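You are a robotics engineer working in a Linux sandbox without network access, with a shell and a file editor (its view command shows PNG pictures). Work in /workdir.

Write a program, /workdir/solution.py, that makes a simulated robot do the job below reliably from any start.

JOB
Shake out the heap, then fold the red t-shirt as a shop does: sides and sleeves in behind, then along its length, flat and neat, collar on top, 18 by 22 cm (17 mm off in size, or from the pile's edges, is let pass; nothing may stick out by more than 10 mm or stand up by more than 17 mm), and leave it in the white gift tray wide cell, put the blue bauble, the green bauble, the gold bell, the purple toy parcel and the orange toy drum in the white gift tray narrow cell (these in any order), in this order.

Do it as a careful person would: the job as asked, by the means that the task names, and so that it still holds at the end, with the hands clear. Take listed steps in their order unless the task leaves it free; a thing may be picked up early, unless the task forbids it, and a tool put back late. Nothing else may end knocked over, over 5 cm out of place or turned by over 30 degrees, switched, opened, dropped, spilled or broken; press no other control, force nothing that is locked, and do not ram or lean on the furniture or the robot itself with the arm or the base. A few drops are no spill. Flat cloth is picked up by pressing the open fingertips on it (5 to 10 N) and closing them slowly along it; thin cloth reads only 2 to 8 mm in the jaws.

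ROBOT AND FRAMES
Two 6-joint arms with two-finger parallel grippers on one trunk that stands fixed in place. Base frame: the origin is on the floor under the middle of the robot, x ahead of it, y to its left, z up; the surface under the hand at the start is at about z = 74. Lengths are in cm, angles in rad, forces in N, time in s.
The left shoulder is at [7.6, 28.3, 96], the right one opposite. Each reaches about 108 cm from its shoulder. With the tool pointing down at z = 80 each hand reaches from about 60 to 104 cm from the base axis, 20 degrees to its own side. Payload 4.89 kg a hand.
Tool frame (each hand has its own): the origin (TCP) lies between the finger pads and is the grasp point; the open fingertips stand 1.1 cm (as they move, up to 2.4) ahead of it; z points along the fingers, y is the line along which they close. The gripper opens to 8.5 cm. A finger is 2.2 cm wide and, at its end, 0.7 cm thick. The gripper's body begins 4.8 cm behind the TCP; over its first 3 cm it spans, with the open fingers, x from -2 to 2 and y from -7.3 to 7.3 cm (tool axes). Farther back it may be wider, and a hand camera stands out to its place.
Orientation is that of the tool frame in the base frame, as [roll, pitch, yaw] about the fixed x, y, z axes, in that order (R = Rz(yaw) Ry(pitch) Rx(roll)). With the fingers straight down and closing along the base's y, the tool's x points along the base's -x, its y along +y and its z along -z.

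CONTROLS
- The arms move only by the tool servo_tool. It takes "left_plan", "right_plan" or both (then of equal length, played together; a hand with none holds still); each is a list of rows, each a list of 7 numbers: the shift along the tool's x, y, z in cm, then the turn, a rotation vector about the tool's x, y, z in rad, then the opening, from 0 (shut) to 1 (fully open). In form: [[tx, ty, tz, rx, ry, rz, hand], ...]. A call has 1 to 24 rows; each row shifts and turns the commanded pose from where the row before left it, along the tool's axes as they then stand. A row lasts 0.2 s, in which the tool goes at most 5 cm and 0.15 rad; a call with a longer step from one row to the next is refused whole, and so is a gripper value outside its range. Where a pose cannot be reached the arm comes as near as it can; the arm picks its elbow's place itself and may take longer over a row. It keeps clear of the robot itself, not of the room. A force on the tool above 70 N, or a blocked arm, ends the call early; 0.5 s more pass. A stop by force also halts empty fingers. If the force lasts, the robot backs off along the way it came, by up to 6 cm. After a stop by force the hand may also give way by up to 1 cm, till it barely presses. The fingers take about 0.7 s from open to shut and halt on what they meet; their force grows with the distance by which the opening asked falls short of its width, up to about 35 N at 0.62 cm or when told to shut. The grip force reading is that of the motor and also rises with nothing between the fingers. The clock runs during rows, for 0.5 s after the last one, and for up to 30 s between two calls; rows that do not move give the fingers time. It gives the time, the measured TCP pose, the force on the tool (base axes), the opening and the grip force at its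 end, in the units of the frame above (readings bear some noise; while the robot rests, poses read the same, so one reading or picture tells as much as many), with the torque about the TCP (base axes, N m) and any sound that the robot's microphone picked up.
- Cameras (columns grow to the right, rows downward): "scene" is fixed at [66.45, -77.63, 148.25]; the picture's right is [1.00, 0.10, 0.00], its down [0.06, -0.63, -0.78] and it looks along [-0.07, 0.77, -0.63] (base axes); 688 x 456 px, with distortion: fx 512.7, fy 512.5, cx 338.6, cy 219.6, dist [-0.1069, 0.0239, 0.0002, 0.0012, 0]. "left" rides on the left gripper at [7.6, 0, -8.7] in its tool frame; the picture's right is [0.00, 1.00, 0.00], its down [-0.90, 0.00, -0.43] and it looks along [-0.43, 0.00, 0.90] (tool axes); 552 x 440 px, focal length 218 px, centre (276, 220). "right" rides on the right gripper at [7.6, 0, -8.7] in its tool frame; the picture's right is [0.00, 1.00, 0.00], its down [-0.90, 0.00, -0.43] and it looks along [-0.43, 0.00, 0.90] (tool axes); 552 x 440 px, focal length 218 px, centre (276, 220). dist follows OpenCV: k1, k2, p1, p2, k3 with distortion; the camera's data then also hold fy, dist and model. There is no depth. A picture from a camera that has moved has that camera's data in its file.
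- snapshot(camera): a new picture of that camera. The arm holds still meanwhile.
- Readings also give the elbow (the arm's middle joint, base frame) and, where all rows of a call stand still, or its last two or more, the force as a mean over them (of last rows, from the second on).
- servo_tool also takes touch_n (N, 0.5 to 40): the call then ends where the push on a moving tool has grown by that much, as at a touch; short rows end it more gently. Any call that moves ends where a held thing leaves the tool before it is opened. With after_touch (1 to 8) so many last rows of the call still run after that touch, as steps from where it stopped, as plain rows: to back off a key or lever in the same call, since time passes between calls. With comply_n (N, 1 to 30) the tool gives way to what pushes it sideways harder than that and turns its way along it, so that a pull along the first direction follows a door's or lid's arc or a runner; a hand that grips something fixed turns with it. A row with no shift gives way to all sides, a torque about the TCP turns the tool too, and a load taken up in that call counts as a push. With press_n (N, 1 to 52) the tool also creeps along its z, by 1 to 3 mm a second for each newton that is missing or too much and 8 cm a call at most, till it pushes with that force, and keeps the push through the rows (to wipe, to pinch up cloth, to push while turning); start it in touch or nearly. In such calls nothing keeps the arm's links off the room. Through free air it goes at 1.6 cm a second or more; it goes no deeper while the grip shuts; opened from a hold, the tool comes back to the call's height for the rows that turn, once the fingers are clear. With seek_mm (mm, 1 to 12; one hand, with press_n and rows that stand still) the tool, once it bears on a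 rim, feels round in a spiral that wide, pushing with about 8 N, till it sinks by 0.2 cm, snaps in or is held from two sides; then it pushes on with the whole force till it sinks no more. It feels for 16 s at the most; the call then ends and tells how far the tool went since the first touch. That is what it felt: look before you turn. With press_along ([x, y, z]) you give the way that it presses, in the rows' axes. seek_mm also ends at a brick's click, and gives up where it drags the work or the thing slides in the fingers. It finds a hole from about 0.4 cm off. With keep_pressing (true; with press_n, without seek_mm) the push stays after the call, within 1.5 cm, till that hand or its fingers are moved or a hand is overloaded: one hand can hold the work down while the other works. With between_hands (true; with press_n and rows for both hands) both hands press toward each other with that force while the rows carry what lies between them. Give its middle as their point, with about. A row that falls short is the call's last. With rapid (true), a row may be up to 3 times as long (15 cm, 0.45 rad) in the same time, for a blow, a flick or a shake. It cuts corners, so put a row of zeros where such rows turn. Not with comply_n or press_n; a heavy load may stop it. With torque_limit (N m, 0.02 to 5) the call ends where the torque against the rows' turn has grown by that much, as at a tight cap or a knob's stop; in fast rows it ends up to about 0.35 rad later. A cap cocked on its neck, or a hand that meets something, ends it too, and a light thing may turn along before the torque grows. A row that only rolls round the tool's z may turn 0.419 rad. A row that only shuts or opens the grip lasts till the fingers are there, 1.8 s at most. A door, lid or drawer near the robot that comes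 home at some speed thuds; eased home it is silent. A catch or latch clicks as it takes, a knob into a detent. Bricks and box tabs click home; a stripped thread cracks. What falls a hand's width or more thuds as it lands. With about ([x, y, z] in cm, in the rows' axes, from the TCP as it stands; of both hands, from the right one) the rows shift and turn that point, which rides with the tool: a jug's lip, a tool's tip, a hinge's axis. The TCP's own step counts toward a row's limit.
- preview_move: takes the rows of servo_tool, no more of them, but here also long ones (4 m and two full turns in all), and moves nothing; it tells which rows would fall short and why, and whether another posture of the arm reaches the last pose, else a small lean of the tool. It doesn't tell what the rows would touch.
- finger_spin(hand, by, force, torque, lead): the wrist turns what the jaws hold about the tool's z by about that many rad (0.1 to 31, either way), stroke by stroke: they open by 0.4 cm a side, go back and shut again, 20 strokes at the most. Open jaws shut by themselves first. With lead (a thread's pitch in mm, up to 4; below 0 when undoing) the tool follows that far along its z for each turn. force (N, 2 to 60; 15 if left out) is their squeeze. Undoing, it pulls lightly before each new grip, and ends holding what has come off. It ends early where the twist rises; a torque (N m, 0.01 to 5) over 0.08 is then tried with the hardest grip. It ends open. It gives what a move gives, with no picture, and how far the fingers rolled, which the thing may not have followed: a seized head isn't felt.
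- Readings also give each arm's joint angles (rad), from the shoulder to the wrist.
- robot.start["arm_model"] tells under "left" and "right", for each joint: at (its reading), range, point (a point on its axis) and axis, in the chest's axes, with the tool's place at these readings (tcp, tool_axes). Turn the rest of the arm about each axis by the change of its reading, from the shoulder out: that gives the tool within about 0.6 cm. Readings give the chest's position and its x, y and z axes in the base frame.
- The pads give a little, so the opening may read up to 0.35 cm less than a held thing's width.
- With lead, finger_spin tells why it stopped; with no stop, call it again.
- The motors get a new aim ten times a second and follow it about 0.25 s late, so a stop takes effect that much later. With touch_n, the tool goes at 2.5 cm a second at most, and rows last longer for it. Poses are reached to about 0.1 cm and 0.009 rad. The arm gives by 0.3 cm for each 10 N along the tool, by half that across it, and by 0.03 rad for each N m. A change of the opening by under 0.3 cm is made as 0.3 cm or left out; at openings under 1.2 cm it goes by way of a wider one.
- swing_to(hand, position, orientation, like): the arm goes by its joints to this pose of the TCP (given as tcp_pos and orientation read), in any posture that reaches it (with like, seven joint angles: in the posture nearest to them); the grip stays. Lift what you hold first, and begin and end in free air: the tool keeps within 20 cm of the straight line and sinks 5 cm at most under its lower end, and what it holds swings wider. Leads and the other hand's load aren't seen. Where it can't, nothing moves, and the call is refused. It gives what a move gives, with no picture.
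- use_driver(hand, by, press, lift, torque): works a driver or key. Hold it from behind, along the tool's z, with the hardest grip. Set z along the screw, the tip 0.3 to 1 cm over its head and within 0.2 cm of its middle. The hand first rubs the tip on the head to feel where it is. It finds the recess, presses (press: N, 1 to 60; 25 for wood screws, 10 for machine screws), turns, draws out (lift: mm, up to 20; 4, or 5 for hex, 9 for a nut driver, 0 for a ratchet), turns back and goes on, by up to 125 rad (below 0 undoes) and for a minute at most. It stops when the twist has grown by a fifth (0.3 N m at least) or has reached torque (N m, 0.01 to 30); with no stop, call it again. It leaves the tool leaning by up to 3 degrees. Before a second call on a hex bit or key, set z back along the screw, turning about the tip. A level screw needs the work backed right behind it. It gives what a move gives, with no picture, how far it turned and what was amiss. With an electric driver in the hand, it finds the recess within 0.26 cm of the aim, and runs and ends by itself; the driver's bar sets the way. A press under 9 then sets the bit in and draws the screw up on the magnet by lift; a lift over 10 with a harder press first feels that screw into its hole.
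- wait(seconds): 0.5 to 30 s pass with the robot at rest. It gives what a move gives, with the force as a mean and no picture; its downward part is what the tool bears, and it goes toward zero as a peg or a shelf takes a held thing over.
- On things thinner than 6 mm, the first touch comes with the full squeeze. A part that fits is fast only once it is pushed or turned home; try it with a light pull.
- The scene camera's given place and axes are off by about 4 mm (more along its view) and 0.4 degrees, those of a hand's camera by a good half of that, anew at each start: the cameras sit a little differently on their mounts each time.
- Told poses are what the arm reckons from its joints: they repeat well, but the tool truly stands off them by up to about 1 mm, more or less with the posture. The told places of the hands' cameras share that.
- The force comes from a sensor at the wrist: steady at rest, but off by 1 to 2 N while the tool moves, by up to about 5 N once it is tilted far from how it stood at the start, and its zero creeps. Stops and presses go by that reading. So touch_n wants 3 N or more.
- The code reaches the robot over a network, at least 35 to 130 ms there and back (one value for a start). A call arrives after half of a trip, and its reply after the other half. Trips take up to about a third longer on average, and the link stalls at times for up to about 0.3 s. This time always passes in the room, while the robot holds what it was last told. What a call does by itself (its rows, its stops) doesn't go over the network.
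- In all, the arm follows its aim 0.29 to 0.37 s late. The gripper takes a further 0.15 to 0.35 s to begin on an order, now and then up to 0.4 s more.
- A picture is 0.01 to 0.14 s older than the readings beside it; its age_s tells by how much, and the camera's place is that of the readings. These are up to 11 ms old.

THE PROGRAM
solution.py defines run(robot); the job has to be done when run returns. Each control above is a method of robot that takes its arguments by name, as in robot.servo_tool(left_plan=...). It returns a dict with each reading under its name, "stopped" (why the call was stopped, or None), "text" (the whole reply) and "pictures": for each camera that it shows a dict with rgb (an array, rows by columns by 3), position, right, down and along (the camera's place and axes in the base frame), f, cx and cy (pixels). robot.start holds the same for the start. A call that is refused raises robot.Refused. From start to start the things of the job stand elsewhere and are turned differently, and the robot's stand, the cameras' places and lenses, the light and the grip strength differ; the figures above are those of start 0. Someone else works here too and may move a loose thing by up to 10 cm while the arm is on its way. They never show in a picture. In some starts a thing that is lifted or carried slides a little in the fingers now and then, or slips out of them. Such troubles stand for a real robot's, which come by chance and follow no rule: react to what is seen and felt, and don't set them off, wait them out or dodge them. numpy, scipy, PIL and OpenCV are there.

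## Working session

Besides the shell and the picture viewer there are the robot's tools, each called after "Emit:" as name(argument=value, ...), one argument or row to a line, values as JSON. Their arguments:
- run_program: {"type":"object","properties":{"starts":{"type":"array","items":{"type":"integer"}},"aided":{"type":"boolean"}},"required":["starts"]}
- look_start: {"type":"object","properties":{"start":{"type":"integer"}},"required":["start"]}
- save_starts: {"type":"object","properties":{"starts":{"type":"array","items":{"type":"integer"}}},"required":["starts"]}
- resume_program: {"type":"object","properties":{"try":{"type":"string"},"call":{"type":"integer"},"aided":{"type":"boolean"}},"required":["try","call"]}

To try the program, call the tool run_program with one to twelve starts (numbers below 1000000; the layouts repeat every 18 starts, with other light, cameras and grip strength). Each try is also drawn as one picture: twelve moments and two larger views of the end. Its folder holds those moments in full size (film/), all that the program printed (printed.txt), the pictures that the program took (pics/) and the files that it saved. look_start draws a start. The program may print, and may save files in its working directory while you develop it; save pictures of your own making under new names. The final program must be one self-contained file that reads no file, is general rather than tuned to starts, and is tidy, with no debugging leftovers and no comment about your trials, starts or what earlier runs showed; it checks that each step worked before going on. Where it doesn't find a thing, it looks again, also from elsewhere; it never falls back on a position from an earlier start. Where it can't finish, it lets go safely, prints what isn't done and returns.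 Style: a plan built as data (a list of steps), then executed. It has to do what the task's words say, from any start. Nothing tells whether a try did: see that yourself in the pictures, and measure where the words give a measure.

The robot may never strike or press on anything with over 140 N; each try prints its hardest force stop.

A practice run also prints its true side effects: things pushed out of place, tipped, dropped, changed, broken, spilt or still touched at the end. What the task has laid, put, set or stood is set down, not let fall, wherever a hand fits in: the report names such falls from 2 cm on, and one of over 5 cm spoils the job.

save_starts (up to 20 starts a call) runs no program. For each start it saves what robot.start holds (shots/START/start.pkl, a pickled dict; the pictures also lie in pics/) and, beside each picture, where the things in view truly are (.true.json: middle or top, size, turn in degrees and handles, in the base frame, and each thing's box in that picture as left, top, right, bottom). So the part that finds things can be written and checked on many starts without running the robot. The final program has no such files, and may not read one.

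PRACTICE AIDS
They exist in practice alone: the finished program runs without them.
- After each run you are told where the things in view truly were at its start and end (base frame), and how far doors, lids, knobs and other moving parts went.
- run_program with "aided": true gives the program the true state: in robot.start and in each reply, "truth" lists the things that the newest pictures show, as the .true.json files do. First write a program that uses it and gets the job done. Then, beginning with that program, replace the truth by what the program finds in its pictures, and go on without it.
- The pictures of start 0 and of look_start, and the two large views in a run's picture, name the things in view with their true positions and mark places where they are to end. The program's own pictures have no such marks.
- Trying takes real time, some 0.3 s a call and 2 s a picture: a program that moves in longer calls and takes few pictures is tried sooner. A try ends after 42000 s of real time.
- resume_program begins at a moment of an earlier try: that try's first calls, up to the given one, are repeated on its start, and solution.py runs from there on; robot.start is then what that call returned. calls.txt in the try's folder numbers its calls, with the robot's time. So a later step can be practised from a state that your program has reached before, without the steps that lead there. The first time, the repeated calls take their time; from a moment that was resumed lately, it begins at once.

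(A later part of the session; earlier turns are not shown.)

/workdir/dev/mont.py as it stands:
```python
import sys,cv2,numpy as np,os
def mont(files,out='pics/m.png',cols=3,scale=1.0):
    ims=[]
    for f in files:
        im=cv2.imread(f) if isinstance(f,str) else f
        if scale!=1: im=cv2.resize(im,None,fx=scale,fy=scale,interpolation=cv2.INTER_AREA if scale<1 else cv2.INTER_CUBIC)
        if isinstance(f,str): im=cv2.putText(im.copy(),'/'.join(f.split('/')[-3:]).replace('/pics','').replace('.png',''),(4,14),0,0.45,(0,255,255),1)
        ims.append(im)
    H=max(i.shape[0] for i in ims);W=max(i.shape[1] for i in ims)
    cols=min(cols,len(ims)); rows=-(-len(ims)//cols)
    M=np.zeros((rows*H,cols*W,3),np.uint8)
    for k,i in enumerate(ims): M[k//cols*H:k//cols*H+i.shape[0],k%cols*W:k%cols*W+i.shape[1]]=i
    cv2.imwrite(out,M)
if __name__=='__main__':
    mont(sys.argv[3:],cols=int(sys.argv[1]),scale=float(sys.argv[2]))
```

```bash
cd /workdir; for s in 11 15 5 3 1 14 10 16; do echo "=== $s"; grep "^pick\|gripped\|carried\|   set\|STOP stopped in row .* (right hand): the held\|touched" runs/026_start$s/log.txt | sed -E 's/l\[[^]]*\] F\[[^]]*\] o=[0-9.]+ g=[0-9]+ //; s/ t=[0-9]+\/[0-9]+//; s/^pick (\w+) [^[]*(\[[^]]*\]).*/\n\1 \2/; s/STOP.*/LEFT/; s/r\[[0-9.-]+, [0-9.-]+, ([0-9.]+)\] F\[[^]]*\]/z\1/' | tr -d '\n' | sed -E 's/(purple|orange|gold|blue|green)/\n\1/g; s/ +/ /g'; echo; done
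```

```text
=== 11

purple [32.05, 8.38] gripped z76.9 o=2.95 g=6 carried z82.1 o=2.95 g=6 set z76.9 o=2.95 g=6
orange [32.35, 14.16] gripped z77.0 o=3.00 g=17 carried z81.9 o=3.00 g=17 set z77.0 o=3.00 g=17
gold [31.63, 1.87] gripped z76.9 o=3.00 g=17 carried z82.0 o=3.00 g=17 set z76.9 o=3.00 g=18
blue [31.24, -3.73] gripped z77.0 o=3.44 g=23 carried z81.9 o=3.44 g=23 set z76.8 o=3.44 g=22
green [30.92, -9.67] gripped z77.0 o=3.44 g=18 carried z81.9 o=3.44 g=22 set z76.8 o=3.44 g=23
=== 15
 LEFT
purple [31.26, 9.2] gripped z77.0 o=2.97 g=6 carried z82.0 o=2.97 g=6 set z76.9 o=2.97 g=6
orange [31.84, 15.06] gripped z77.0 o=3.00 g=18 carried z82.0 o=3.00 g=18 set z77.0 o=3.00 g=18
gold [30.72, 2.83] gripped z76.9 o=3.00 g=18 carried z81.9 o=3.00 g=18 set z76.9 o=3.00 g=18
blue [30.08, -2.7] gripped z77.0 o=3.45 g=18 carried z82.0 o=3.45 g=18 set z76.8 o=3.45 g=18
green [29.45, -8.64] gripped z77.0 o=3.45 g=24 carried z82.0 o=3.45 g=24 set z76.8 o=3.45 g=25
=== 5

purple [30.1, 25.44] gripped z77.0 o=2.99 g=2 carried z81.9 o=2.99 g=3 set z76.8 o=2.99 g=3
orange [29.38, 31.25] gripped z76.9 o=2.96 g=18 carried z82.0 o=2.96 g=18 set z76.9 o=2.96 g=18
gold [30.6, 18.91] gripped z76.9 o=3.04 g=17 carried z81.9 o=3.04 g=18 set z76.8 o=3.04 g=17
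blue [31.12, 13.47] gripped z77.0 o=3.45 g=21 carried z81.8 o=3.45 g=24 set z76.8 o=3.45 g=23
green [31.84, 7.51] gripped z77.0 o=3.45 g=23 carried z82.0 o=3.45 g=24 set z76.8 o=3.45 g=23
=== 3

purple [45.54, 22.09] gripped z77.0 o=2.97 g=5 carried z81.9 o=2.97 g=5 set z76.9 o=2.97 g=5
orange [45.11, 27.85] gripped z76.9 o=2.99 g=21 carried z81.9 o=2.99 g=21 set z76.9 o=2.99 g=21
gold [45.98, 15.58] gripped z76.9 o=3.04 g=17 carried z81.9 o=3.04 g=16 set z76.9 o=3.04 g=17
blue [46.29, 10.09] gripped z76.9 o=3.45 g=16 carried z81.8 o=3.45 g=16 set z76.8 o=3.45 g=16
green [47.18, 4.11] gripped z77.0 o=3.45 g=41 LEFT
green [47.72, 4.11] gripped z76.9 o=3.45 g=16 carried z81.9 o=3.45 g=16 set z76.8 o=3.45 g=16
=== 1

purple [35.16, 22.18] gripped z77.0 o=3.00 g=3 carried z81.9 o=2.97 g=3 set z77.1 o=2.97 g=3
orange [34.73, 27.94] gripped z77.0 o=3.00 g=3 carried z82.0 o=3.00 g=3 set z76.8 o=3.00 g=2
gold [35.46, 15.68] gripped z76.9 o=3.04 g=4 carried z81.9 o=3.04 g=4 set z76.9 o=3.07 g=4
blue [35.75, 10.11] gripped z77.0 o=3.43 g=3 carried z82.0 o=3.43 g=3 set z76.7 o=3.43 g=3
green [36.32, 4.14] gripped z77.0 o=3.43 g=4 carried z81.9 o=3.43 g=4 set z76.8 o=3.43 g=4
=== 14

purple [41.52, 25.3] gripped z77.0 o=2.97 g=4 carried z82.2 o=2.97 g=4 set z77.0 o=2.97 g=4
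orange [41.96, 31.16] gripped z76.9 o=3.01 g=18 carried z81.8 o=3.01 g=18 set z76.9 o=3.01 g=18
gold [41.0, 18.73] gripped z77.0 o=2.97 g=18 carried z81.9 o=2.97 g=18 set z77.0 o=3.01 g=19
blue [40.42, 13.34] gripped z77.0 o=3.43 g=17 carried z81.9 o=3.43 g=16 set z76.8 o=3.43 g=17
green [40.05, 7.41] gripped z77.0 o=3.43 g=32 carried z81.9 o=3.43 g=32 set z76.8 o=3.43 g=32
=== 10

purple [36.44, 28.14] gripped z76.9 o=2.96 g=4 carried z81.8 o=2.96 g=5 set z76.8 o=2.96 g=4
orange [36.74, 34.03] gripped z76.9 o=3.00 g=18 carried z81.9 o=3.00 g=18 set z76.9 o=3.00 g=18
gold [36.18, 21.69] gripped z76.9 o=3.04 g=18 carried z81.9 o=3.04 g=18 set z76.9 o=3.04 g=18
blue [35.82, 16.2] gripped z77.0 o=3.47 g=29 LEFT
blue [35.88, 16.22] LEFT gripped z77.0 o=3.43 g=4 LEFT
green [35.74, 10.2] gripped z77.0 o=3.43 g=35 LEFT
green [35.85, 10.2] gripped z77.0 o=3.43 g=35 LEFT
green [35.91, 10.22] gripped z77.0 o=3.43 g=35 LEFT
green [35.9, 10.2] gripped z76.9 o=3.43 g=36 LEFT
green [35.92, 10.2] gripped z77.0 o=3.43 g=22 LEFT
green [40.81, 3.62] gripped z77.0 o=3.47 g=18 carried z81.8 o=3.47 g=18 set z77.4 o=3.47 g=18
=== 16

purple [37.66, 23.68] gripped z76.9 o=2.95 g=8 carried z82.1 o=2.95 g=8 set z76.9 o=2.95 g=8
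orange [37.62, 29.61] gripped z77.0 o=3.00 g=17 carried z82.0 o=3.00 g=17 set z76.9 o=3.00 g=17
gold [37.52, 17.15] gripped z76.9 o=3.04 g=18 carried z81.9 o=3.04 g=18 set z76.9 o=3.04 g=18
blue [37.41, 11.75] gripped z77.0 o=3.44 g=35 LEFT
blue [37.53, 11.73] gripped z77.0 o=3.44 g=17 LEFT
blue [44.22, 9.64] touched z77.6 o=5.16 g=0 gripped z77.9 o=3.72 g=14 carried z82.9 o=3.76 g=16 set z78.0 o=3.76 g=14
blue [61.29, -0.63] touched z77.9 o=5.16 g=0 gripped z78.2 o=3.76 g=15 carried z83.2 o=3.29 g=0 set z77.6 o=3.29 g=0
blue [73.6, -10.66] touched z78.1 o=5.21 g=0
blue [73.17, -11.85] gripped z80.2 o=3.79 g=18 carried z85.2 o=3.19 g=0
blue [81.74, -18.77] touched z78.1 o=5.16 g=0
```

```bash
cd /workdir; for s in 21 23 26 28 29 31 34 35; do echo "=== $s"; grep "^pick\|gripped\|carried\|   set\|STOP stopped in row .* (right hand): the held\|touched" runs/024_start$s/log.txt | sed -E 's/l\[[^]]*\] F\[[^]]*\] o=[0-9.]+ g=[0-9]+ //; s/ t=[0-9]+\/[0-9]+//; s/^pick (\w+) [^[]*(\[[^]]*\]).*/\n\1 \2/; s/STOP.*/LEFT/; s/r\[[0-9.-]+, [0-9.-]+, ([0-9.]+)\] F\[[^]]*\]/z\1/' | tr -d '\n' | sed -E 's/(purple|orange|gold|blue|green)/\n\1/g; s/ +/ /g' | grep "blue\|green\|purple"; done; sed -n 1,400p runs/026_start10/calls.txt | awk '$2>330 && $2<338' | cut -c1-250
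```

```text
=== 21
purple [45.3, 22.32] gripped z77.0 o=2.73 g=30 set z77.0 o=2.68 g=29
=== 23
purple [30.1, 25.17] gripped z78.6 o=2.77 g=36 set z80.4 o=2.71 g=35 set z78.7 o=2.71 g=36
=== 26
purple [35.18, 31.97] gripped z76.9 o=2.48 g=38 set z76.9 o=2.40 g=38
=== 28
=== 29
purple [32.23, 8.35] gripped z76.9 o=2.81 g=21 set z76.9 o=2.81 g=21
=== 31
=== 34
purple [37.75, 23.3] gripped z77.0 o=2.60 g=29 set z77.0 o=2.60 g=29
=== 35
210 332.7 s servo_tool
211 334.4 s servo_tool
212 335.5 s servo_tool
213 336.8 s servo_tool
214 337.9 s servo_tool
```

```bash
cd /workdir; for s in 1 10 14 16 13; do echo "=== $s"; grep -v "^   \(gripped\|carried\|set\|STOP\|SHORT\|touched\)\|^look\|crossed\|^pick\|want\|pack the" runs/026_start$s/log.txt | grep -v "^   pinch\|^   taut\|^   laid" | sed -E 's/, 7[4-9]\.[0-9]\]/]/g' | cut -c1-190; done; for s in 8 17 12; do ls runs/026_start$s; tail -3 runs/026_start$s/log.txt; done
```

```text
=== 1
mat 31.6 77.2 -60.8 -3.4 True
     TRUE [[55.2, -25.4], [49.9, -25.9], [45.3, -16.2], [53.4, -32.7]] neck [42.4, -24.4] top 86.2 open 0.18
     TRUE [[52.1, -6.0, 86.9], [51.3, -15.1, 102.2], [46.6, -8.5, 127.2], [49.3, -16.5, 86.7]] neck [50.0, -6.0, 106.5] top 132.4 open 0.11
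end [57.2, -17.2] [0.34, 0.94]
     TRUE [[72.4, -6.7], [55.6, -29.4], [67.9, -53.3], [44.0, -20.1]] neck [50.0, -43.0] top 77.1 open 0.65
drape t=56 apart 45.19 trail -1 match 0.94 [3.75, -23.15, -12.87, 0.0, -0.32] flat False print 0.0 ['sleeves']
round sleeves 
   lost t=83/1160 l[40.6, -8.2] F[0, -1, 1] o=0.00 g=17 r[40.4, -56.5] F[0, 1, 0] o=0.40 g=21
TROUBLE t=83 spread the shirt the left hand lost what it held
     TRUE [[52.3, -61.2], [72.9, -58.1], [50.5, -43.5], [59.0, -51.7]] neck [62.4, -57.9] top 79.5 open 0.24
     TRUE [[46.9, -18.3, 83.4], [48.2, -18.9, 99.7], [48.5, -10.4, 131.5], [53.3, -6.8, 86.3]] neck [45.0, -13.4, 109.4] top 133.1 open 0.1
end [58.4, -16.2] [0.06, 1.0]
     TRUE [[41.2, -17.4], [44.2, -48.1], [70.8, -55.5], [69.5, -6.5]] neck [62.9, -31.8] top 76.3 open 0.71
drape t=145 apart 46.56 trail -1 match 0.95 [0.02, 11.4, 0.99, 0.06, -0.96] flat False print 2.4 ['hem', 'sleeves']
round hem 
     TRUE [[33.0, -11.0], [31.6, -38.1], [63.9, -52.9], [59.0, -9.7]] neck [73.6, -28.6] top 77.2 open 0.89
drape t=177 apart 32.12 trail 1.0 match 0.92 [2.99, -41.43, 4.69, 0.1, -0.39] flat True print 66.2 ['hem', 'sleeves']
lay len 41.74 collar err 0.37 widths 30.9 27.8 down [-0.99, 0.11] neck off -0.51 star v 11.01
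round hem 
     TRUE [[32.4, -10.7], [30.6, -38.6], [64.2, -48.5], [59.7, -8.0]] neck [73.1, -28.9] top 78.1 open 0.88
drape t=211 apart 32.4 trail 1.0 match 0.91 [3.03, -42.81, 2.93, 0.07, -1.95] flat True print 65.12 ['hem', 'sleeves']
lay len 42.28 collar err 0.3 widths 31.0 29.1 down [-1.0, 0.09] neck off -0.42 star v 10.97
round hem 
     TRUE [[32.8, -13.6], [33.2, -43.9], [65.8, -49.3], [60.8, -12.4]] neck [73.7, -28.2] top 77.4 open 0.92
drape t=244 apart 31.78 trail 1.0 match 0.94 [3.16, -43.14, -0.31, 0.01, -1.57] flat True print 65.48 ['hem', 'sleeves']
lay len 42.65 collar err 0.17 widths 32.4 32.1 down [-1.0, -0.03] neck off 0.11 star v 11.25
     TRUE [[31.0, -21.3], [32.3, -38.9], [66.0, -46.7], [65.1, -24.4]] neck [73.7, -22.0] top 76.5 open 0.72
fold t=268 left edge range 0.8 0.79 widths 28.2 30.9 24.3 24.7 24.4 neck to edge 8.44 len 43.02 0.23 star v 10.67
     TRUE [[30.8, -21.3], [32.0, -28.3], [67.2, -26.0], [63.9, -26.3]] neck [73.5, -22.8] top 77.2 open 0.51
fold t=293 right edge range 0.6 0.68 widths 17.7 17.5 18.0 18.1 17.9 neck to edge 9.02 len 43.19 0.22 star v 10.38
tray [56.39, 16.82, 0.03] 0.7200000286102295 0.8799999952316284
tray again [56.71, 16.78, 0.03] 0.5299999713897705 1.0
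tray [56.4, 16.84, 0.03] 0.7200000286102295 0.8700000047683716
     TRUE [[66.6, 26.1], [64.8, 16.6], [58.8, 19.8], [56.4, 19.4]] neck [64.2, 19.3] top 78.2 open 0.27
pile t=341 len 22.4 width 20.8 widths 17.3 18.4 19.7 20.5 20.05 star u 0.34 axis [1.0, 0.0]
TROUBLE t=341 fold it into the wide cell the pile measures 17.3 to 20.8 by 22.4 cm
END t=516 []
=== 10
mat 31.6 77.8 -50.8 6.4 True
     TRUE [[43.8, -14.6], [49.1, -14.1], [53.7, -23.8], [45.5, -7.3]] neck [56.6, -15.7] top 86.2 open 0.18
     TRUE [[53.5, -4.2, 85.0], [54.3, 3.4, 100.1], [49.5, -2.0, 131.5], [44.4, 2.2, 87.0]] neck [49.8, -5.9, 110.3] top 133.1 open 0.1
end [44.6, -5.4] [-0.16, 0.99]
     TRUE [[43.3, -4.4], [45.3, -34.8], [71.5, -41.5], [69.3, 1.5]] neck [60.9, -19.6] top 77.1 open 0.68
drape t=56 apart 47.18 trail -1 match 0.95 [-0.01, 12.63, 3.44, 0.06, -1.25] flat False print 0.0 ['hem', 'sleeves']
round hem 
     TRUE [[33.6, -2.1], [33.7, -33.0], [65.4, -40.5], [62.1, -3.2]] neck [74.2, -20.6] top 77.7 open 0.89
drape t=88 apart 31.18 trail 1.0 match 0.93 [3.13, -42.22, 0.2, -0.01, -0.6] flat True print 66.32 ['hem', 'sleeves']
lay len 41.99 collar err 0.16 widths 31.5 31.1 down [-1.0, 0.02] neck off -0.21 star v 10.89
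     TRUE [[33.5, -12.0], [33.0, -27.9], [64.3, -37.4], [67.1, -17.1]] neck [75.0, -14.8] top 76.6 open 0.72
fold t=113 left edge range 1.0 0.45 widths 27.6 32.1 24.6 24.3 23.5 neck to edge 8.97 len 43.35 0.23 star v 11.12
     TRUE [[34.4, -12.6], [33.4, -18.4], [66.8, -11.1], [67.1, -19.1]] neck [75.2, -15.3] top 77.5 open 0.49
fold t=138 right edge range 1.9 1.28 widths 17.1 16.5 16.9 17.3 17.3 neck to edge 8.09 len 43.02 0.21 star v 10.51
tray [56.1, 25.25, 0.0] 0.7200000286102295 0.8799999952316284
tray again [55.8, 25.6, -0.0] 0.5699999928474426 1.0
tray [55.9, 25.2, 0.0] 0.699999988079071 0.8799999952316284
     TRUE [[62.2, 30.6], [62.1, 19.4], [56.3, 32.1], [57.2, 24.0]] neck [63.2, 28.5] top 79.6 open 0.26
pile t=191 len 21.8 width 18.96 widths 16.2 17.7 18.2 18.8 18.05 star u 1.06 axis [1.0, -0.09]
END t=450 []
=== 14
mat 36.4 78.0 -61.0 -3.6 False
mat 36.5 78.1 -60.9 -3.5 True
     TRUE [[48.8, -24.6], [54.0, -24.1], [58.7, -33.8], [50.5, -17.3]] neck [61.6, -25.7] top 86.2 open 0.18
     TRUE [[54.4, -4.1, 83.4], [50.6, -8.3, 98.6], [54.2, -11.3, 131.6], [49.6, -11.3, 85.4]] neck [55.5, -4.7, 108.9] top 132.9 open 0.09
end [64.1, -12.1] [0.27, 0.96]
     TRUE [[71.5, -5.0], [55.5, -28.5], [73.8, -57.4], [43.0, -21.2]] neck [50.7, -45.6] top 76.1 open 0.71
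drape t=59 apart 50.54 trail -1 match 0.93 [3.79, -23.39, -10.86, 0.03, 0.45] flat False print 0.0 ['sleeves']
round sleeves 
     TRUE [[70.3, -15.7], [72.9, -48.0], [41.1, -60.1], [39.6, -12.9]] neck [46.8, -36.5] top 76.5 open 0.76
drape t=90 apart 49.05 trail 1.0 match 0.95 [0.05, 9.1, 3.13, 0.05, -1.4] flat False print 0.0 ['hem', 'sleeves']
round sleeves turn
     TRUE [[45.2, -13.5], [42.8, -45.8], [70.5, -57.8], [72.3, -10.0]] neck [65.4, -32.8] top 76.5 open 0.72
drape t=116 apart 46.21 trail -1.0 match 0.94 [0.01, 10.81, -1.05, -0.1, -1.99] flat False print 8.52 ['hem', 'sleeves']
round hem 
     TRUE [[35.1, -20.5], [35.7, -47.1], [65.5, -52.5], [65.7, -14.8]] neck [77.2, -31.9] top 77.4 open 0.89
drape t=144 apart 33.54 trail 1.0 match 0.92 [3.11, -43.88, 4.42, 0.07, -2.4] flat True print 65.48 ['hem', 'sleeves']
lay len 42.61 collar err 0.29 widths 31.2 29.6 down [-1.0, -0.06] neck off 0.17 star v 11.14
     TRUE [[35.7, -20.8], [35.8, -41.1], [68.5, -49.3], [71.3, -27.9]] neck [77.3, -24.8] top 76.5 open 0.73
fold t=168 left edge range 1.2 1.01 widths 27.2 32.5 23.8 23.4 23.4 neck to edge 9.17 len 42.86 0.15 star v 10.62
     TRUE [[36.4, -21.6], [37.2, -30.6], [71.0, -24.4], [70.9, -30.7]] neck [77.5, -25.6] top 77.4 open 0.48
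fold t=192 right edge range 1.7 1.51 widths 16.7 15.9 16.2 16.5 17.6 neck to edge 7.55 len 42.32 0.19 star v 10.25
TROUBLE t=192 fold the right side in the fold is not straight
tray [61.1, 15.85, 0.0] 0.5799999833106995 0.8799999952316284
tray again [61.2, 15.4, -0.0] 0.44999998807907104 1.0
tray [60.93, 15.83, 0.0] 0.5799999833106995 0.8700000047683716
     TRUE [[70.0, 24.4], [69.3, 14.3], [62.4, 20.3], [63.4, 18.3]] neck [68.4, 18.3] top 78.6 open 0.25
pile t=240 len 21.1 width 18.0 widths 15.1 16.0 17.0 17.55 17.85 star u -0.66 axis [1.0, 0.0]
TROUBLE t=240 fold it into the wide cell the pile measures 15.1 to 18.0 by 21.1 cm
END t=410 []
=== 16
mat 31.4 72.0 -66.2 -8.2 True
     TRUE [[55.2, -30.4], [49.9, -30.9], [45.3, -21.2], [53.4, -37.7]] neck [42.4, -29.4] top 86.2 open 0.18
     TRUE [[55.2, -16.3, 86.8], [50.2, -21.9, 102.4], [46.9, -18.0, 128.3], [48.9, -23.4, 87.1]] neck [50.5, -10.7, 107.8] top 132.9 open 0.1
end [54.6, -23.4] [0.09, 1.0]
     TRUE [[68.3, -9.4], [53.8, -34.1], [71.5, -62.0], [40.6, -26.6]] neck [48.6, -50.4] top 75.9 open 0.71
drape t=61 apart 47.16 trail -1 match 0.93 [3.8, -23.94, -12.7, 0.06, -1.38] flat False print 0.0 ['sleeves']
round sleeves 
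     TRUE [[68.9, -20.5], [68.7, -52.8], [36.1, -62.4], [38.1, -14.0]] neck [41.7, -38.8] top 76.5 open 0.77
drape t=95 apart 49.7 trail 1.0 match 0.96 [0.06, 8.56, -0.21, -0.05, -1.05] flat False print 0.0 ['hem', 'sleeves']
round sleeves turn
     TRUE [[41.5, -17.9], [39.3, -50.1], [68.3, -62.2], [67.5, -14.2]] neck [62.9, -37.6] top 77.2 open 0.73
drape t=128 apart 46.09 trail -1.0 match 0.94 [6.2, 10.67, -2.12, -0.02, -2.15] flat False print 18.0 ['hem', 'sleeves']
round hem 
     TRUE [[30.7, -16.4], [28.1, -44.5], [60.6, -50.8], [57.3, -13.7]] neck [70.5, -34.6] top 77.2 open 0.89
drape t=159 apart 33.32 trail 1.0 match 0.93 [3.05, -42.48, 1.47, 0.04, -1.32] flat True print 63.76 ['hem', 'sleeves']
lay len 42.65 collar err 0.39 widths 31.7 30.3 down [-0.99, 0.12] neck off -0.21 star v 11.0
     TRUE [[30.2, -16.4], [29.9, -34.8], [62.4, -47.7], [64.8, -25.8]] neck [72.0, -23.6] top 77.1 open 0.72
fold t=185 left edge range 2.0 1.75 widths 30.55 31.45 24.2 24.5 24.6 neck to edge 8.6 len 42.2 0.56 star v 10.52
TROUBLE t=185 fold the left side in the fold is not straight
     TRUE [[30.1, -16.5], [32.0, -25.8], [67.5, -20.7], [63.4, -28.2]] neck [71.8, -24.2] top 77.6 open 0.47
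fold t=210 right edge range 7.8 7.83 widths 17.8 16.8 15.8 15.7 18.35 neck to edge 8.21 len 42.45 0.38 star v 10.46
TROUBLE t=210 fold the right side in the fold is not straight
tray [56.0, 10.05, -0.0] 0.7300000190734863 0.8799999952316284
tray again [55.61, 10.44, -0.01] 0.5 0.800000011920929
tray [56.0, 10.05, -0.0] 0.7799999713897705 0.8799999952316284
     TRUE [[66.0, 18.4], [64.5, 9.9], [59.0, 15.7], [54.9, 8.2]] neck [63.3, 13.3] top 78.7 open 0.25
pile t=257 len 22.2 width 18.28 widths 16.1 17.0 17.9 18.3 17.4 star u -0.58 axis [1.0, -0.02]
=== 13
mat 41.2 79.2 -70.8 -13.6 False
mat 41.1 82.7 -70.8 -13.6 True
     TRUE [[65.2, -35.4], [59.9, -35.9], [55.3, -26.2], [63.4, -42.7]] neck [52.4, -34.4] top 86.2 open 0.18
     TRUE [[63.9, -26.0, 90.7], [56.6, -24.5, 106.4], [58.3, -18.9, 127.2], [57.1, -26.6, 90.3]] neck [64.0, -17.3, 109.5] top 135.2 open 0.1
end [66.1, -37.6] [0.64, 0.77]
     TRUE [[81.8, -22.9], [63.1, -42.2], [72.6, -67.6], [50.6, -31.6]] neck [56.8, -56.9] top 77.4 open 0.64
drape t=62 apart 44.49 trail -1 match 0.91 [3.84, -21.8, -19.2, -0.18, -1.52] flat False print 0.0 ['sleeves']
round sleeves 
     TRUE [[74.2, -27.6], [77.3, -58.8], [44.9, -70.4], [43.0, -24.4]] neck [50.2, -47.3] top 76.6 open 0.76
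drape t=96 apart 50.28 trail 1.0 match 0.95 [0.04, 8.91, 4.22, 0.06, -2.47] flat False print 0.0 ['hem', 'sleeves']
round sleeves turn
     TRUE [[46.4, -24.7], [48.4, -55.4], [76.5, -64.0], [75.9, -15.9]] neck [70.9, -40.0] top 76.8 open 0.74
drape t=127 apart 48.05 trail -1.0 match 0.95 [6.26, 9.85, 2.35, 0.06, -1.56] flat False print 26.48 ['hem', 'sleeves']
round hem 
     TRUE [[41.3, -20.2], [39.5, -46.7], [69.3, -55.6], [71.7, -24.4]] neck [81.6, -41.0] top 77.3 open 0.87
drape t=156 apart 33.67 trail 1.0 match 0.91 [2.95, -43.16, 5.78, 0.09, -1.94] flat True print 68.64 ['hem', 'sleeves']
lay len 42.02 collar err 0.27 widths 31.0 28.0 down [-0.99, 0.16] neck off -0.72 star v 11.09
round hem 
   lost t=180/2202 l[65.6, -24.0, 119.7] F[1, 0, 0] o=0.24 g=22 r[67.2, -60.3, 120.1] F[0, 1, 0] o=0.00 g=18
TROUBLE t=180 spread the shirt the right hand lost what it held
     TRUE [[64.3, -12.0], [62.1, -21.5], [65.0, -28.8], [74.9, -29.5]] neck [69.7, -19.0] top 83.2 open 0.19
     TRUE [[65.6, -15.9, 102.5], [53.5, -15.0, 88.7], [61.2, -22.3, 93.9], [61.4, -22.3, 128.7]] neck [58.6, -24.9, 117.1] top 133.9 open 0.12
end [46.7, -29.2] [-0.6, 0.8]
     TRUE [[65.3, -32.2], [74.1, -16.0], [48.8, -32.6], [77.8, -61.9]] neck [60.5, -54.7] top 77.1 open 0.61
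drape t=236 apart 45.25 trail -1 match 0.95 [3.93, -20.28, -13.64, 0.01, -1.1] flat False print 62.56 ['sleeves']
round sleeves 
     TRUE [[80.3, -56.8], [74.4, -25.5], [42.4, -27.3], [49.4, -66.7]] neck [38.4, -50.8] top 76.9 open 0.87
drape t=266 apart 45.92 trail 1.0 match 0.9 [0.38, 4.35, 9.63, -0.2, -3.0] flat False print 63.92 ['hem', 'sleeves']
round hem 
     TRUE [[83.1, -49.2], [80.4, -21.1], [53.1, -20.0], [55.1, -54.3]] neck [45.2, -39.7] top 77.9 open 0.82
drape t=307 apart 32.94 trail -1.0 match 0.91 [3.23, -40.1, -0.33, 0.05, -0.61] flat True print 63.2 ['hem', 'sleeves']
lay len 40.18 collar err 0.64 widths 31.7 29.6 down [0.98, 0.2] neck off 0.42 star v 10.63
round hem 
     TRUE [[78.1, -50.8], [81.7, -22.8], [56.1, -23.0], [61.3, -55.5]] neck [50.7, -43.9] top 77.0 open 0.72
drape t=350 apart 32.54 trail -1.0 match 0.9 [3.37, -34.22, -8.65, -0.03, -0.64] flat False print 63.12 ['sleeves']
round sleeves 
TROUBLE t=350 spread the shirt no cloth to pinch where a corner should be
dbg_01.png
dbg_02.png
dbg_03.png
dbg_04.png
dbg_05.png
dbg_06.png
dbg_07.png
log.txt
pics
printed.txt
solution.py
     TRUE [[67.3, -0.3, 74.4], [49.6, -24.7, 75.6], [65.3, -51.9, 76.0], [41.6, -17.3, 74.1]] neck [47.3, -41.0, 74.3] top 76.9 open 0.62
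drape t=332 apart 49.18 trail -1 match 0.95 [3.8, -21.3, -12.51, 0.03, 0.35] flat False print 0.0 ['sleeves']
round sleeves 
dbg_01.png
dbg_02.png
dbg_03.png
dbg_04.png
dbg_05.png
dbg_06.png
dbg_07.png
dbg_08.png
dbg_09.png
log.txt
pics
printed.txt
solution.py
     TRUE [[38.7, -44.6, 74.2], [40.7, -16.7, 74.5], [74.7, -14.1, 74.7], [69.9, -50.6, 74.1]] neck [78.9, -35.4, 74.6] top 77.2 open 0.86
drape t=381 apart 29.64 trail 1.0 match 0.89 [2.99, -43.19, 3.69, 0.06, -2.51] flat True print 0.0 ['hem', 'sleeves']
round sleeves turn
dbg_01.png
dbg_02.png
dbg_03.png
dbg_04.png
dbg_05.png
dbg_06.png
dbg_07.png
log.txt
pics
printed.txt
solution.py
tray [65.84, 19.9, 0.01] 0.7400000095367432 0.8799999952316284
   pinch t=363/3595 l[63.5, -13.3, 76.9] F[1, 0, 10] o=0.72 g=22 r[63.8, -22.1, 77.0] F[-2, 0, 10] o=0.79 g=18
tray again [66.4, 20.01, 0.01] 0.5299999713897705 1.0
```

```bash
cd /workdir; for s in 8 17 12; do echo "=== $s"; grep "t=[0-9]*/" runs/026_start$s/log.txt | tail -1 | cut -c1-60; cat runs/026_start$s/printed.txt; grep "^drape\|^round\|^lay\|^fold\|TROUBLE\|lost\|PREVIEW\|SHORT" runs/026_start$s/log.txt | cut -c1-190; done; for s in 11 15 13 5 3 1 10 14 16; do grep "t=[0-9]*/" runs/026_start$s/log.txt | tail -1 | cut -c1-30; done
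```

```text
=== 8
   laid t=326/3600 l[65.8, -3.2, 78.0] F[-1, -2, 1] o=0.35 g
Could not spread the shirt: the left hand lost what it held.
Could not spread the shirt: no pair of corners lies free.
Could not spread the shirt: no cloth to pinch where a corner should be.
drape t=54 apart 51.51 trail -1 match 0.94 [3.8, -22.65, -16.1, -0.11, 0.21] flat False print 0.0 ['sleeves']
round sleeves 
   lost t=77/1077 l[57.5, -2.4, 120.1] F[0, 0, 0] o=0.00 g=18 r[57.5, -51.4, 120.1] F[1, 0, 1] o=0.43 g=4
TROUBLE t=77 spread the shirt the left hand lost what it held
drape t=132 apart 30.94 trail -1 match 0.71 [5.44, 14.32, -16.49, -0.06, -2.52] flat False print 0.0 []
TROUBLE t=132 spread the shirt no pair of corners lies free
drape t=183 apart 48.77 trail -1 match 0.94 [3.95, -19.52, -12.13, 0.12, -1.67] flat False print 25.52 ['sleeves']
round sleeves 
drape t=214 apart 38.25 trail 1.0 match 0.88 [0.31, 4.01, 7.76, -0.11, -3.0] flat False print 57.4 ['hem', 'sleeves']
round hem 
drape t=248 apart 31.57 trail -1.0 match 0.86 [3.24, -38.28, -0.64, 0.1, -0.01] flat False print 66.52 ['hem', 'sleeves']
round hem 
drape t=279 apart 34.78 trail -1.0 match 0.89 [3.5, -31.14, -11.1, -0.0, 0.68] flat False print 66.88 ['sleeves']
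round sleeves 
TROUBLE t=279 spread the shirt no cloth to pinch where a corner should be
drape t=332 apart 49.18 trail -1 match 0.95 [3.8, -21.3, -12.51, 0.03, 0.35] flat False print 0.0 ['sleeves']
round sleeves 
=== 17
   laid t=375/3674 l[42.4, -19.2, 78.0] F[0, -2, 0] o=0.33 g
Could not spread the shirt: no pair of corners lies free.
Could not spread the shirt: no pair of corners lies free.
Could not spread the shirt: no cloth to pinch where a corner should be.
drape t=58 apart 51.7 trail -1 match 0.93 [3.88, -22.1, -11.07, 0.02, -0.69] flat False print 0.0 ['sleeves']
round sleeves 
drape t=88 apart 48.07 trail 1.0 match 0.93 [0.04, 8.62, -5.06, -0.16, -1.84] flat False print 0.0 ['hem', 'sleeves']
round sleeves turn
drape t=116 apart 49.04 trail -1.0 match 0.96 [-0.0, 11.43, 3.45, 0.05, -1.51] flat False print 1.76 ['hem', 'sleeves']
round hem 
drape t=148 apart 33.48 trail 1.0 match 0.66 [4.55, -23.89, 9.23, 0.2, -0.25] flat False print 0.0 ['hem', 'sleeves']
TROUBLE t=148 spread the shirt no pair of corners lies free
drape t=203 apart 38.49 trail -1 match 0.76 [4.71, -0.0, -24.75, -0.12, -3.0] flat False print 0.0 []
TROUBLE t=203 spread the shirt no pair of corners lies free
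drape t=256 apart 47.18 trail -1 match 0.95 [5.1, 3.62, -19.51, 0.07, -1.64] flat False print 0.0 ['hem']
round hem 
drape t=286 apart 30.94 trail 1.0 match 0.89 [3.03, -40.81, 1.5, 0.02, -0.76] flat True print 0.0 ['hem', 'sleeves']
round sleeves turn
TROUBLE t=286 spread the shirt no cloth to pinch where a corner should be
drape t=346 apart 45.65 trail -1 match 0.91 [5.15, 5.82, -19.52, -0.0, -0.29] flat False print 0.0 ['hem']
round hem 
drape t=381 apart 29.64 trail 1.0 match 0.89 [2.99, -43.19, 3.69, 0.06, -2.51] flat True print 0.0 ['hem', 'sleeves']
round sleeves turn
=== 12
   pinch t=363/3595 l[63.5, -13.3, 76.9] F[1, 0, 10] o=0.72 
Could not shake out the heap: the right hand lost what it held.
Could not shake out the heap: the right hand lost what it held.
   lost t=48/625 l[53.5, -0.5, 120.2] F[0, 0, 0] o=0.43 g=29 r[53.3, -53.7, 120.4] F[0, 1, 0] o=0.00 g=24
TROUBLE t=48 shake out the heap the right hand lost what it held
   lost t=102/1541 l[53.2, -2.8, 120.0] F[0, 1, -1] o=0.41 g=10 r[53.4, -51.4, 120.4] F[0, 1, 0] o=0.00 g=23
TROUBLE t=102 shake out the heap the right hand lost what it held
drape t=170 apart 46.16 trail -1 match 0.94 [0.03, 13.3, -3.0, -0.03, -0.97] flat False print 59.4 ['hem', 'sleeves']
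round hem 
drape t=204 apart 29.96 trail 1.0 match 0.92 [3.03, -44.0, 4.41, 0.11, -2.24] flat True print 66.4 ['hem', 'sleeves']
lay len 42.32 collar err 0.26 widths 31.6 28.6 down [-1.0, 0.07] neck off -0.27 star v 11.46
round hem 
drape t=237 apart 33.02 trail 1.0 match 0.91 [2.98, -42.42, 4.56, 0.12, -1.41] flat True print 65.04 ['hem', 'sleeves']
lay len 42.49 collar err 0.25 widths 30.7 28.0 down [-1.0, 0.08] neck off -0.5 star v 11.48
round hem 
drape t=269 apart 33.1 trail 1.0 match 0.91 [3.0, -43.45, 3.84, 0.14, -2.17] flat True print 64.76 ['hem', 'sleeves']
lay len 42.72 collar err 0.37 widths 31.2 28.6 down [-1.0, 0.04] neck off -0.52 star v 11.6
round hem 
drape t=303 apart 33.38 trail 1.0 match 0.93 [3.13, -43.24, 0.46, 0.04, -1.62] flat True print 65.92 ['hem', 'sleeves']
lay len 43.41 collar err 0.16 widths 31.8 32.0 down [-1.0, -0.06] neck off -0.3 star v 11.49
fold t=327 left edge range 1.1 0.51 widths 28.6 31.5 25.0 24.4 24.5 neck to edge 8.79 len 43.46 0.26 star v 11.33
fold t=350 right edge range 1.1 0.73 widths 17.2 17.1 17.4 17.7 17.5 neck to edge 8.26 len 43.88 0.11 star v 10.91
   set t=393/3008 l[58.1, 47.6
   set t=465/3540 l[58.0, 47.2
   laid t=344/3494 l[80.1, -23
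   set t=378/2928 l[58.2, 62.2
   set t=354/2600 l[58.0, 62.5
   set t=501/3534 l[58.0, 58.7
   set t=435/2686 l[58.1, 67.1
   set t=395/2861 l[58.0, 57.3
   touched t=533/3538 l[58.0, 
```

```bash
cd /workdir; cat dev/pile.py; for s in 11 15 5 3 1 10 14 16; do ls runs/026_start$s/pics/*left.png | tail -1; done
```

```text
import sys; sys.path.insert(0,'/workdir/dev')
from tools import *
from scipy import ndimage
ims=[]
for f in sys.argv[1:]:
    c=load(f); p=c['position']
    # find pile centre
    im=ortho(c,p[0]-22,p[0]+18,p[1]-20,p[1]+20,10,75.6,False).astype(np.float32)
    b,g,r=np.moveaxis(im/(im.sum(-1,keepdims=True)+12),-1,0)
    red=(r-g>0.11)&(g-b<0.05)
    red=cv2.morphologyEx(red.astype(np.uint8),cv2.MORPH_OPEN,np.ones((5,5)))
    lab,n=ndimage.label(cv2.morphologyEx(red,cv2.MORPH_CLOSE,np.ones((15,15)))); m=lab==1+np.argmax(np.bincount(lab.ravel())[1:])
    pts=np.argwhere(m&(red>0)); rect=cv2.minAreaRect(pts[:,::-1].astype(np.float32))
    xs=pts[:,0]; x0,x1=xs.min(),xs.max()
    ws=[np.ptp(pts[abs(xs-(x0+(x1-x0)*s))<3,1])/10 for s in (0.1,0.3,0.5,0.7,0.8,0.87)]
    print(f[5:],'rect',np.round(np.array(rect[1])/10,1),'len',(x1-x0)/10,'widths',ws)
    im=im.astype(np.uint8); cv2.polylines(im,[cv2.boxPoints(rect).astype(np.int32)],True,(0,255,255))
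    cx,cy=map(int,rect[0]); im=np.pad(im,((100,100),(100,100),(0,0)))[cy+100-155:cy+100+175,cx+100-150:cx+100+150]
    im=cv2.resize(im,None,fx=1.4,fy=1.4); cv2.putText(im,f.split('/')[1],(5,15),0,0.5,(0,255,255))
    ims.append(im)
mont(ims,out='/workdir/pics/m.png',cols=min(4,len(ims)) if len(ims)!=6 else 3)
runs/026_start11/pics/132_left.png
runs/026_start15/pics/160_left.png
runs/026_start5/pics/130_left.png
runs/026_start3/pics/104_left.png
runs/026_start1/pics/169_left.png
runs/026_start10/pics/101_left.png
runs/026_start14/pics/131_left.png
runs/026_start16/pics/132_left.png
```

```bash
cd /workdir; for d in runs/018_start* runs/01[4-7]_*; do echo -n "$d "; grep -o "t=[0-9]*/[0-9]*" $d/log.txt 2>/dev/null | tail -1; echo -n " "; ls $d | grep -c film.png; done | paste -sd' ' | fold -w 200; ls -la --time-style=full-iso runs/026_start{8,17,12,16,13}/log.txt runs/026_start{8,17,12,16,13}/solution.py | cut -c30-
```

```text
runs/018_start0 t=222/3203  1 runs/018_start1 t=302/4112  1 runs/018_start10 t=683/7650  1 runs/018_start11 t=576/6523  1 runs/018_start12 t=204/2961  1 runs/018_start13 t=142/2148  1 runs/018_start14
 t=202/3309  1 runs/018_start15 t=312/4342  1 runs/018_start17 t=555/6797  1 runs/018_start3 t=228/3437  1 runs/018_start5 t=668/7994  1 runs/018_start8 t=643/7672  1 runs/014_start0  1 runs/015_start
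0  1 runs/016_start0  1 runs/017_start0  1
3 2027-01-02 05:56:24.979411689 +0000 runs/026_start12/log.txt
0 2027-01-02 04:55:34.156734503 +0000 runs/026_start12/solution.py
9 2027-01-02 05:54:07.992893092 +0000 runs/026_start13/log.txt
0 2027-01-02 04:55:35.668462833 +0000 runs/026_start13/solution.py
5 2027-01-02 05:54:43.395453222 +0000 runs/026_start16/log.txt
0 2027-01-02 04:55:35.483801264 +0000 runs/026_start16/solution.py
5 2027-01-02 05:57:01.331912990 +0000 runs/026_start17/log.txt
0 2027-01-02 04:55:35.570434279 +0000 runs/026_start17/solution.py
3 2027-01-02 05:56:14.496838062 +0000 runs/026_start8/log.txt
0 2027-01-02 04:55:58.390925018 +0000 runs/026_start8/solution.py
```

```bash
cd /workdir; python3 dev/pile.py $(for s in 11 15 5 3 1 10 14 16; do ls runs/026_start$s/pics/*left.png | tail -1; done)
```

```text
026_start11/pics/132_left.png rect [22.7 18.4] len 22.7 widths [np.float64(16.7), np.float64(17.3), np.float64(18.1), np.float64(18.2), np.float64(18.2), np.float64(18.0)]
026_start15/pics/160_left.png rect [20.8 22. ] len 22.4 widths [np.float64(16.3), np.float64(16.8), np.float64(18.3), np.float64(20.1), np.float64(20.6), np.float64(20.7)]
026_start5/pics/130_left.png rect [19.8 22.2] len 22.3 widths [np.float64(17.1), np.float64(17.8), np.float64(18.8), np.float64(19.7), np.float64(19.7), np.float64(19.4)]
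026_start3/pics/104_left.png rect [23.1 22.4] len 22.6 widths [np.float64(18.0), np.float64(19.1), np.float64(20.6), np.float64(22.4), np.float64(22.8), np.float64(23.0)]
026_start1/pics/169_left.png rect [20.9 22.5] len 22.5 widths [np.float64(16.9), np.float64(18.7), np.float64(19.9), np.float64(20.7), np.float64(20.9), np.float64(19.6)]
026_start10/pics/101_left.png rect [19.1 22.7] len 22.8 widths [np.float64(15.7), np.float64(17.7), np.float64(18.4), np.float64(19.1), np.float64(18.9), np.float64(17.6)]
026_start14/pics/131_left.png rect [21.2 18.1] len 21.2 widths [np.float64(15.3), np.float64(16.1), np.float64(17.1), np.float64(17.7), np.float64(18.1), np.float64(18.0)]
026_start16/pics/132_left.png rect [18.5 22.2] len 22.5 widths [np.float64(16.0), np.float64(17.1), np.float64(18.0), np.float64(18.4), np.float64(18.1), np.float64(17.3)]
```

View /workdir/pics/m.png

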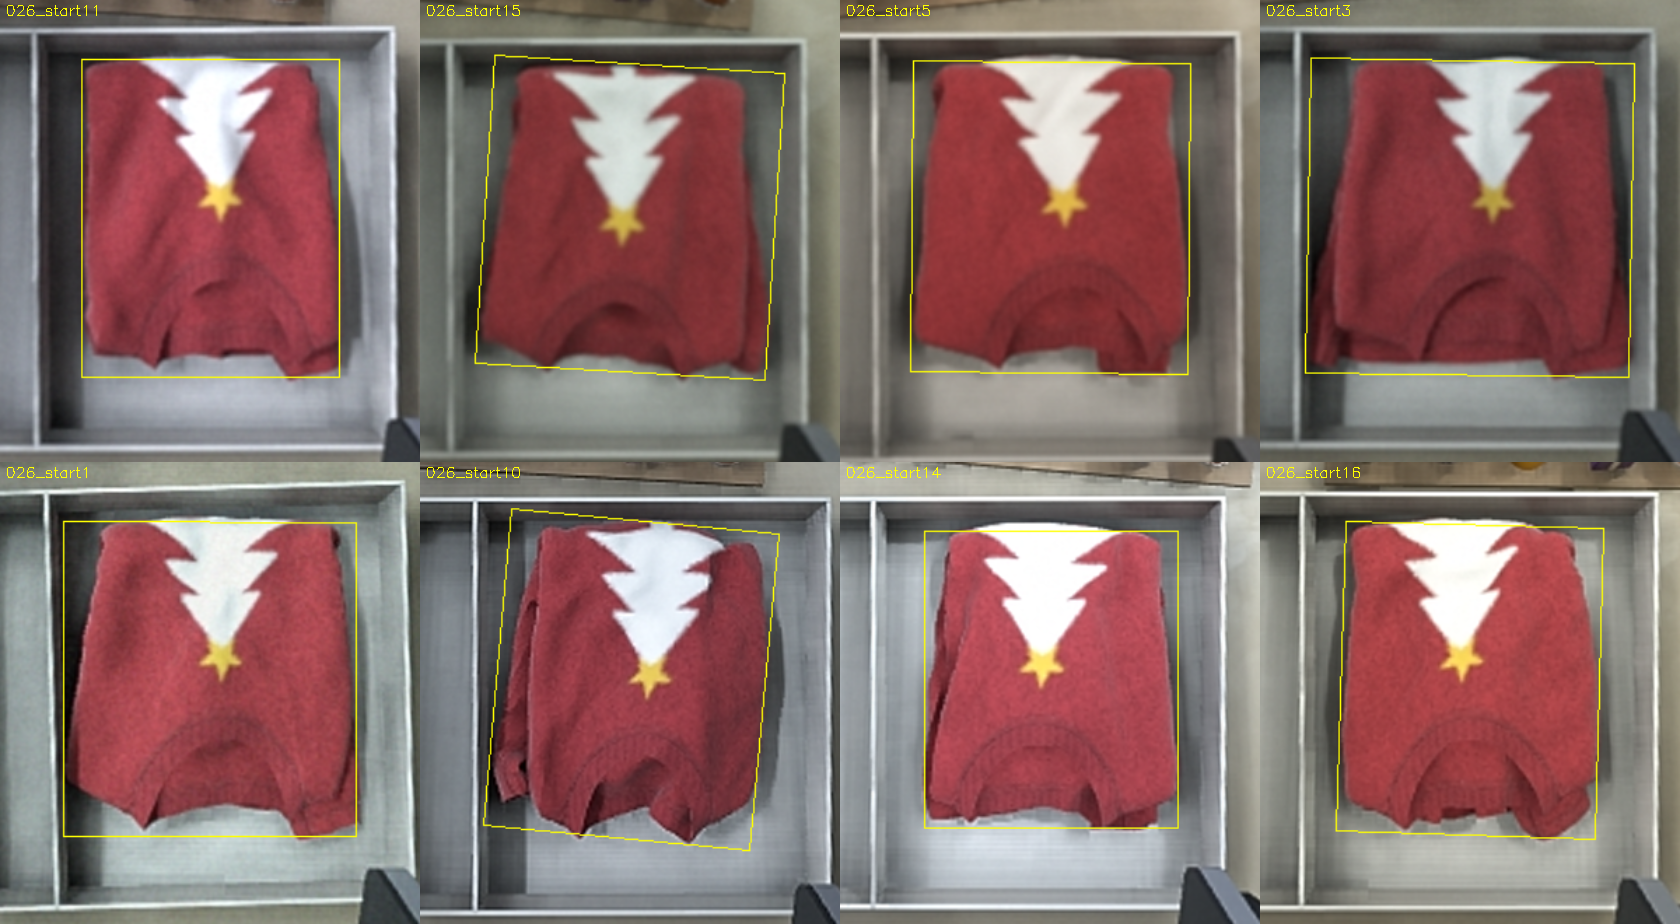

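```bash
cd /workdir; for f in dev/e{1,2,3,4,5,6,7,8,9,10,11,12,13,14}.py src/x_hang.py; do echo "--- $f $(wc -l < $f)"; grep -h "^def \|^#\|^    #\|\"\"\"" $f | cut -c1-140 | head -8; done; ls runs | head -40 | tr '\n' ' '; cat dev/height.py | head -30
```

```text
--- dev/e1.py 22
def run(robot):
--- dev/e2.py 27
def shirt(g):
def pinch(g, h, xy, yaw, width=4.0):
def run(robot):
--- dev/e3.py 44
def thing(g, n):
def pinch(g, h, xy, yaw, width=4.0):
def run(robot):
--- dev/e4.py 14
def run(robot):
--- dev/e5.py 23
def run(robot):
--- dev/e6.py 20
def side(g, spots, line, ends):
def run(robot):
--- dev/e7.py 83
def pinch(g, spots, mode, width=3.5, above=8):
def shake(g, axis, amp=5, n=2):
def lay(g, x0, x1, depth, step=4, rapid=False, t0=0, t1=0):
def run(robot):
--- dev/e8.py 9
def run(robot):
--- dev/e9.py 9
def run(robot):
--- dev/e10.py 12
def run(robot):
--- dev/e11.py 10
def run(robot):
--- dev/e12.py 9
def run(robot):
--- dev/e13.py 25
def ridge(g, spots, out, lifts, extra=0.0, width=3.0):
def run(robot):
--- dev/e14.py 19
def run(robot):
--- src/x_hang.py 44
def run(robot):
002_start0 003_start0 003_start1 003_start3 003_start4 004_start0 004_start1 004_start4 005_start0 006_start0 007_start0 008_start0 008_start10 008_start2 008_start4 008_start5 008_start7 008_start8 008_start9 009_start0 010_start0 011_start0 012_start0 013_start0 014_start0 015_start0 016_start0 017_start0 018_start0 018_start1 018_start10 018_start11 018_start12 018_start13 018_start14 018_start15 018_start17 018_start3 018_start5 018_start8 import sys; sys.path.insert(0,'/workdir/dev')
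from tools import *
def hmap(fs,cx,cy):
    cs=[load(f) for f in fs]; zs=np.arange(74.0,80.5,0.15); S=10
    cost=[]
    for z in zs:
        g=[ortho(c,cx-15,cx+15,cy-14,cy+14,S,z,False).astype(np.float32).sum(-1) for c in cs]
        g=[np.log(a+30) for a in g]; g=[cv2.GaussianBlur(a,(0,0),0.8)-cv2.GaussianBlur(a,(0,0),4) for a in g]
        B=lambda a: cv2.GaussianBlur(a,(0,0),6)
        g=[a/np.sqrt(cv2.GaussianBlur(a*a,(0,0),3)+1e-5) for a in g]
        cost.append(sum(B(g[i]*g[j]) for i in range(len(g)) for j in range(i)))
    cost=np.array(cost); H=zs[cost.argmax(0)]
    return H,ortho(cs[-1],cx-15,cx+15,cy-14,cy+14,S,76.6,False)
if __name__=='__main__':
    cx,cy=map(float,sys.argv[1:3]); fs=sys.argv[3:]; ims=[]
    for i in range(0,len(fs),3):
        H,im=hmap(fs[i:i+3],cx,cy)
        v=cv2.applyColorMap(np.clip((H-74.4)/5*255,0,255).astype(np.uint8),cv2.COLORMAP_TURBO)
        v=cv2.resize(v,None,fx=1.5,fy=1.5); 
        for a in range(30,290,25):
            for b in range(45,250,25): cv2.putText(v,'%.1f'%(H[a,b]-74.4),(int(b*1.5)-12,int(a*1.5)+4),0,0.4,(0,0,0))
        ims+=[cv2.resize(im,None,fx=1.5,fy=1.5),v]
    mont(ims,out='/workdir/pics/m.png',cols=4)
```

```bash
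cd /workdir; ls runs/026_start3/film; python3 dev/mont.py 4 1.0 runs/026_start3/dbg_0[2-5].png runs/026_start1/dbg_0[3-6].png runs/026_start13/dbg_0[4-8].png runs/026_start8/dbg_0[4-6].png; python3 -c "
import cv2; print(cv2.imread('/workdir/pics/m.png').shape)"
```

```text
00_0s.png
01_20s.png
02_39s.png
03_64s.png
04_84s.png
05_103s.png
06_122s.png
07_159s.png
08_200s.png
09_253s.png
10_314s.png
11_369s.png
(1120, 1360, 3)
```

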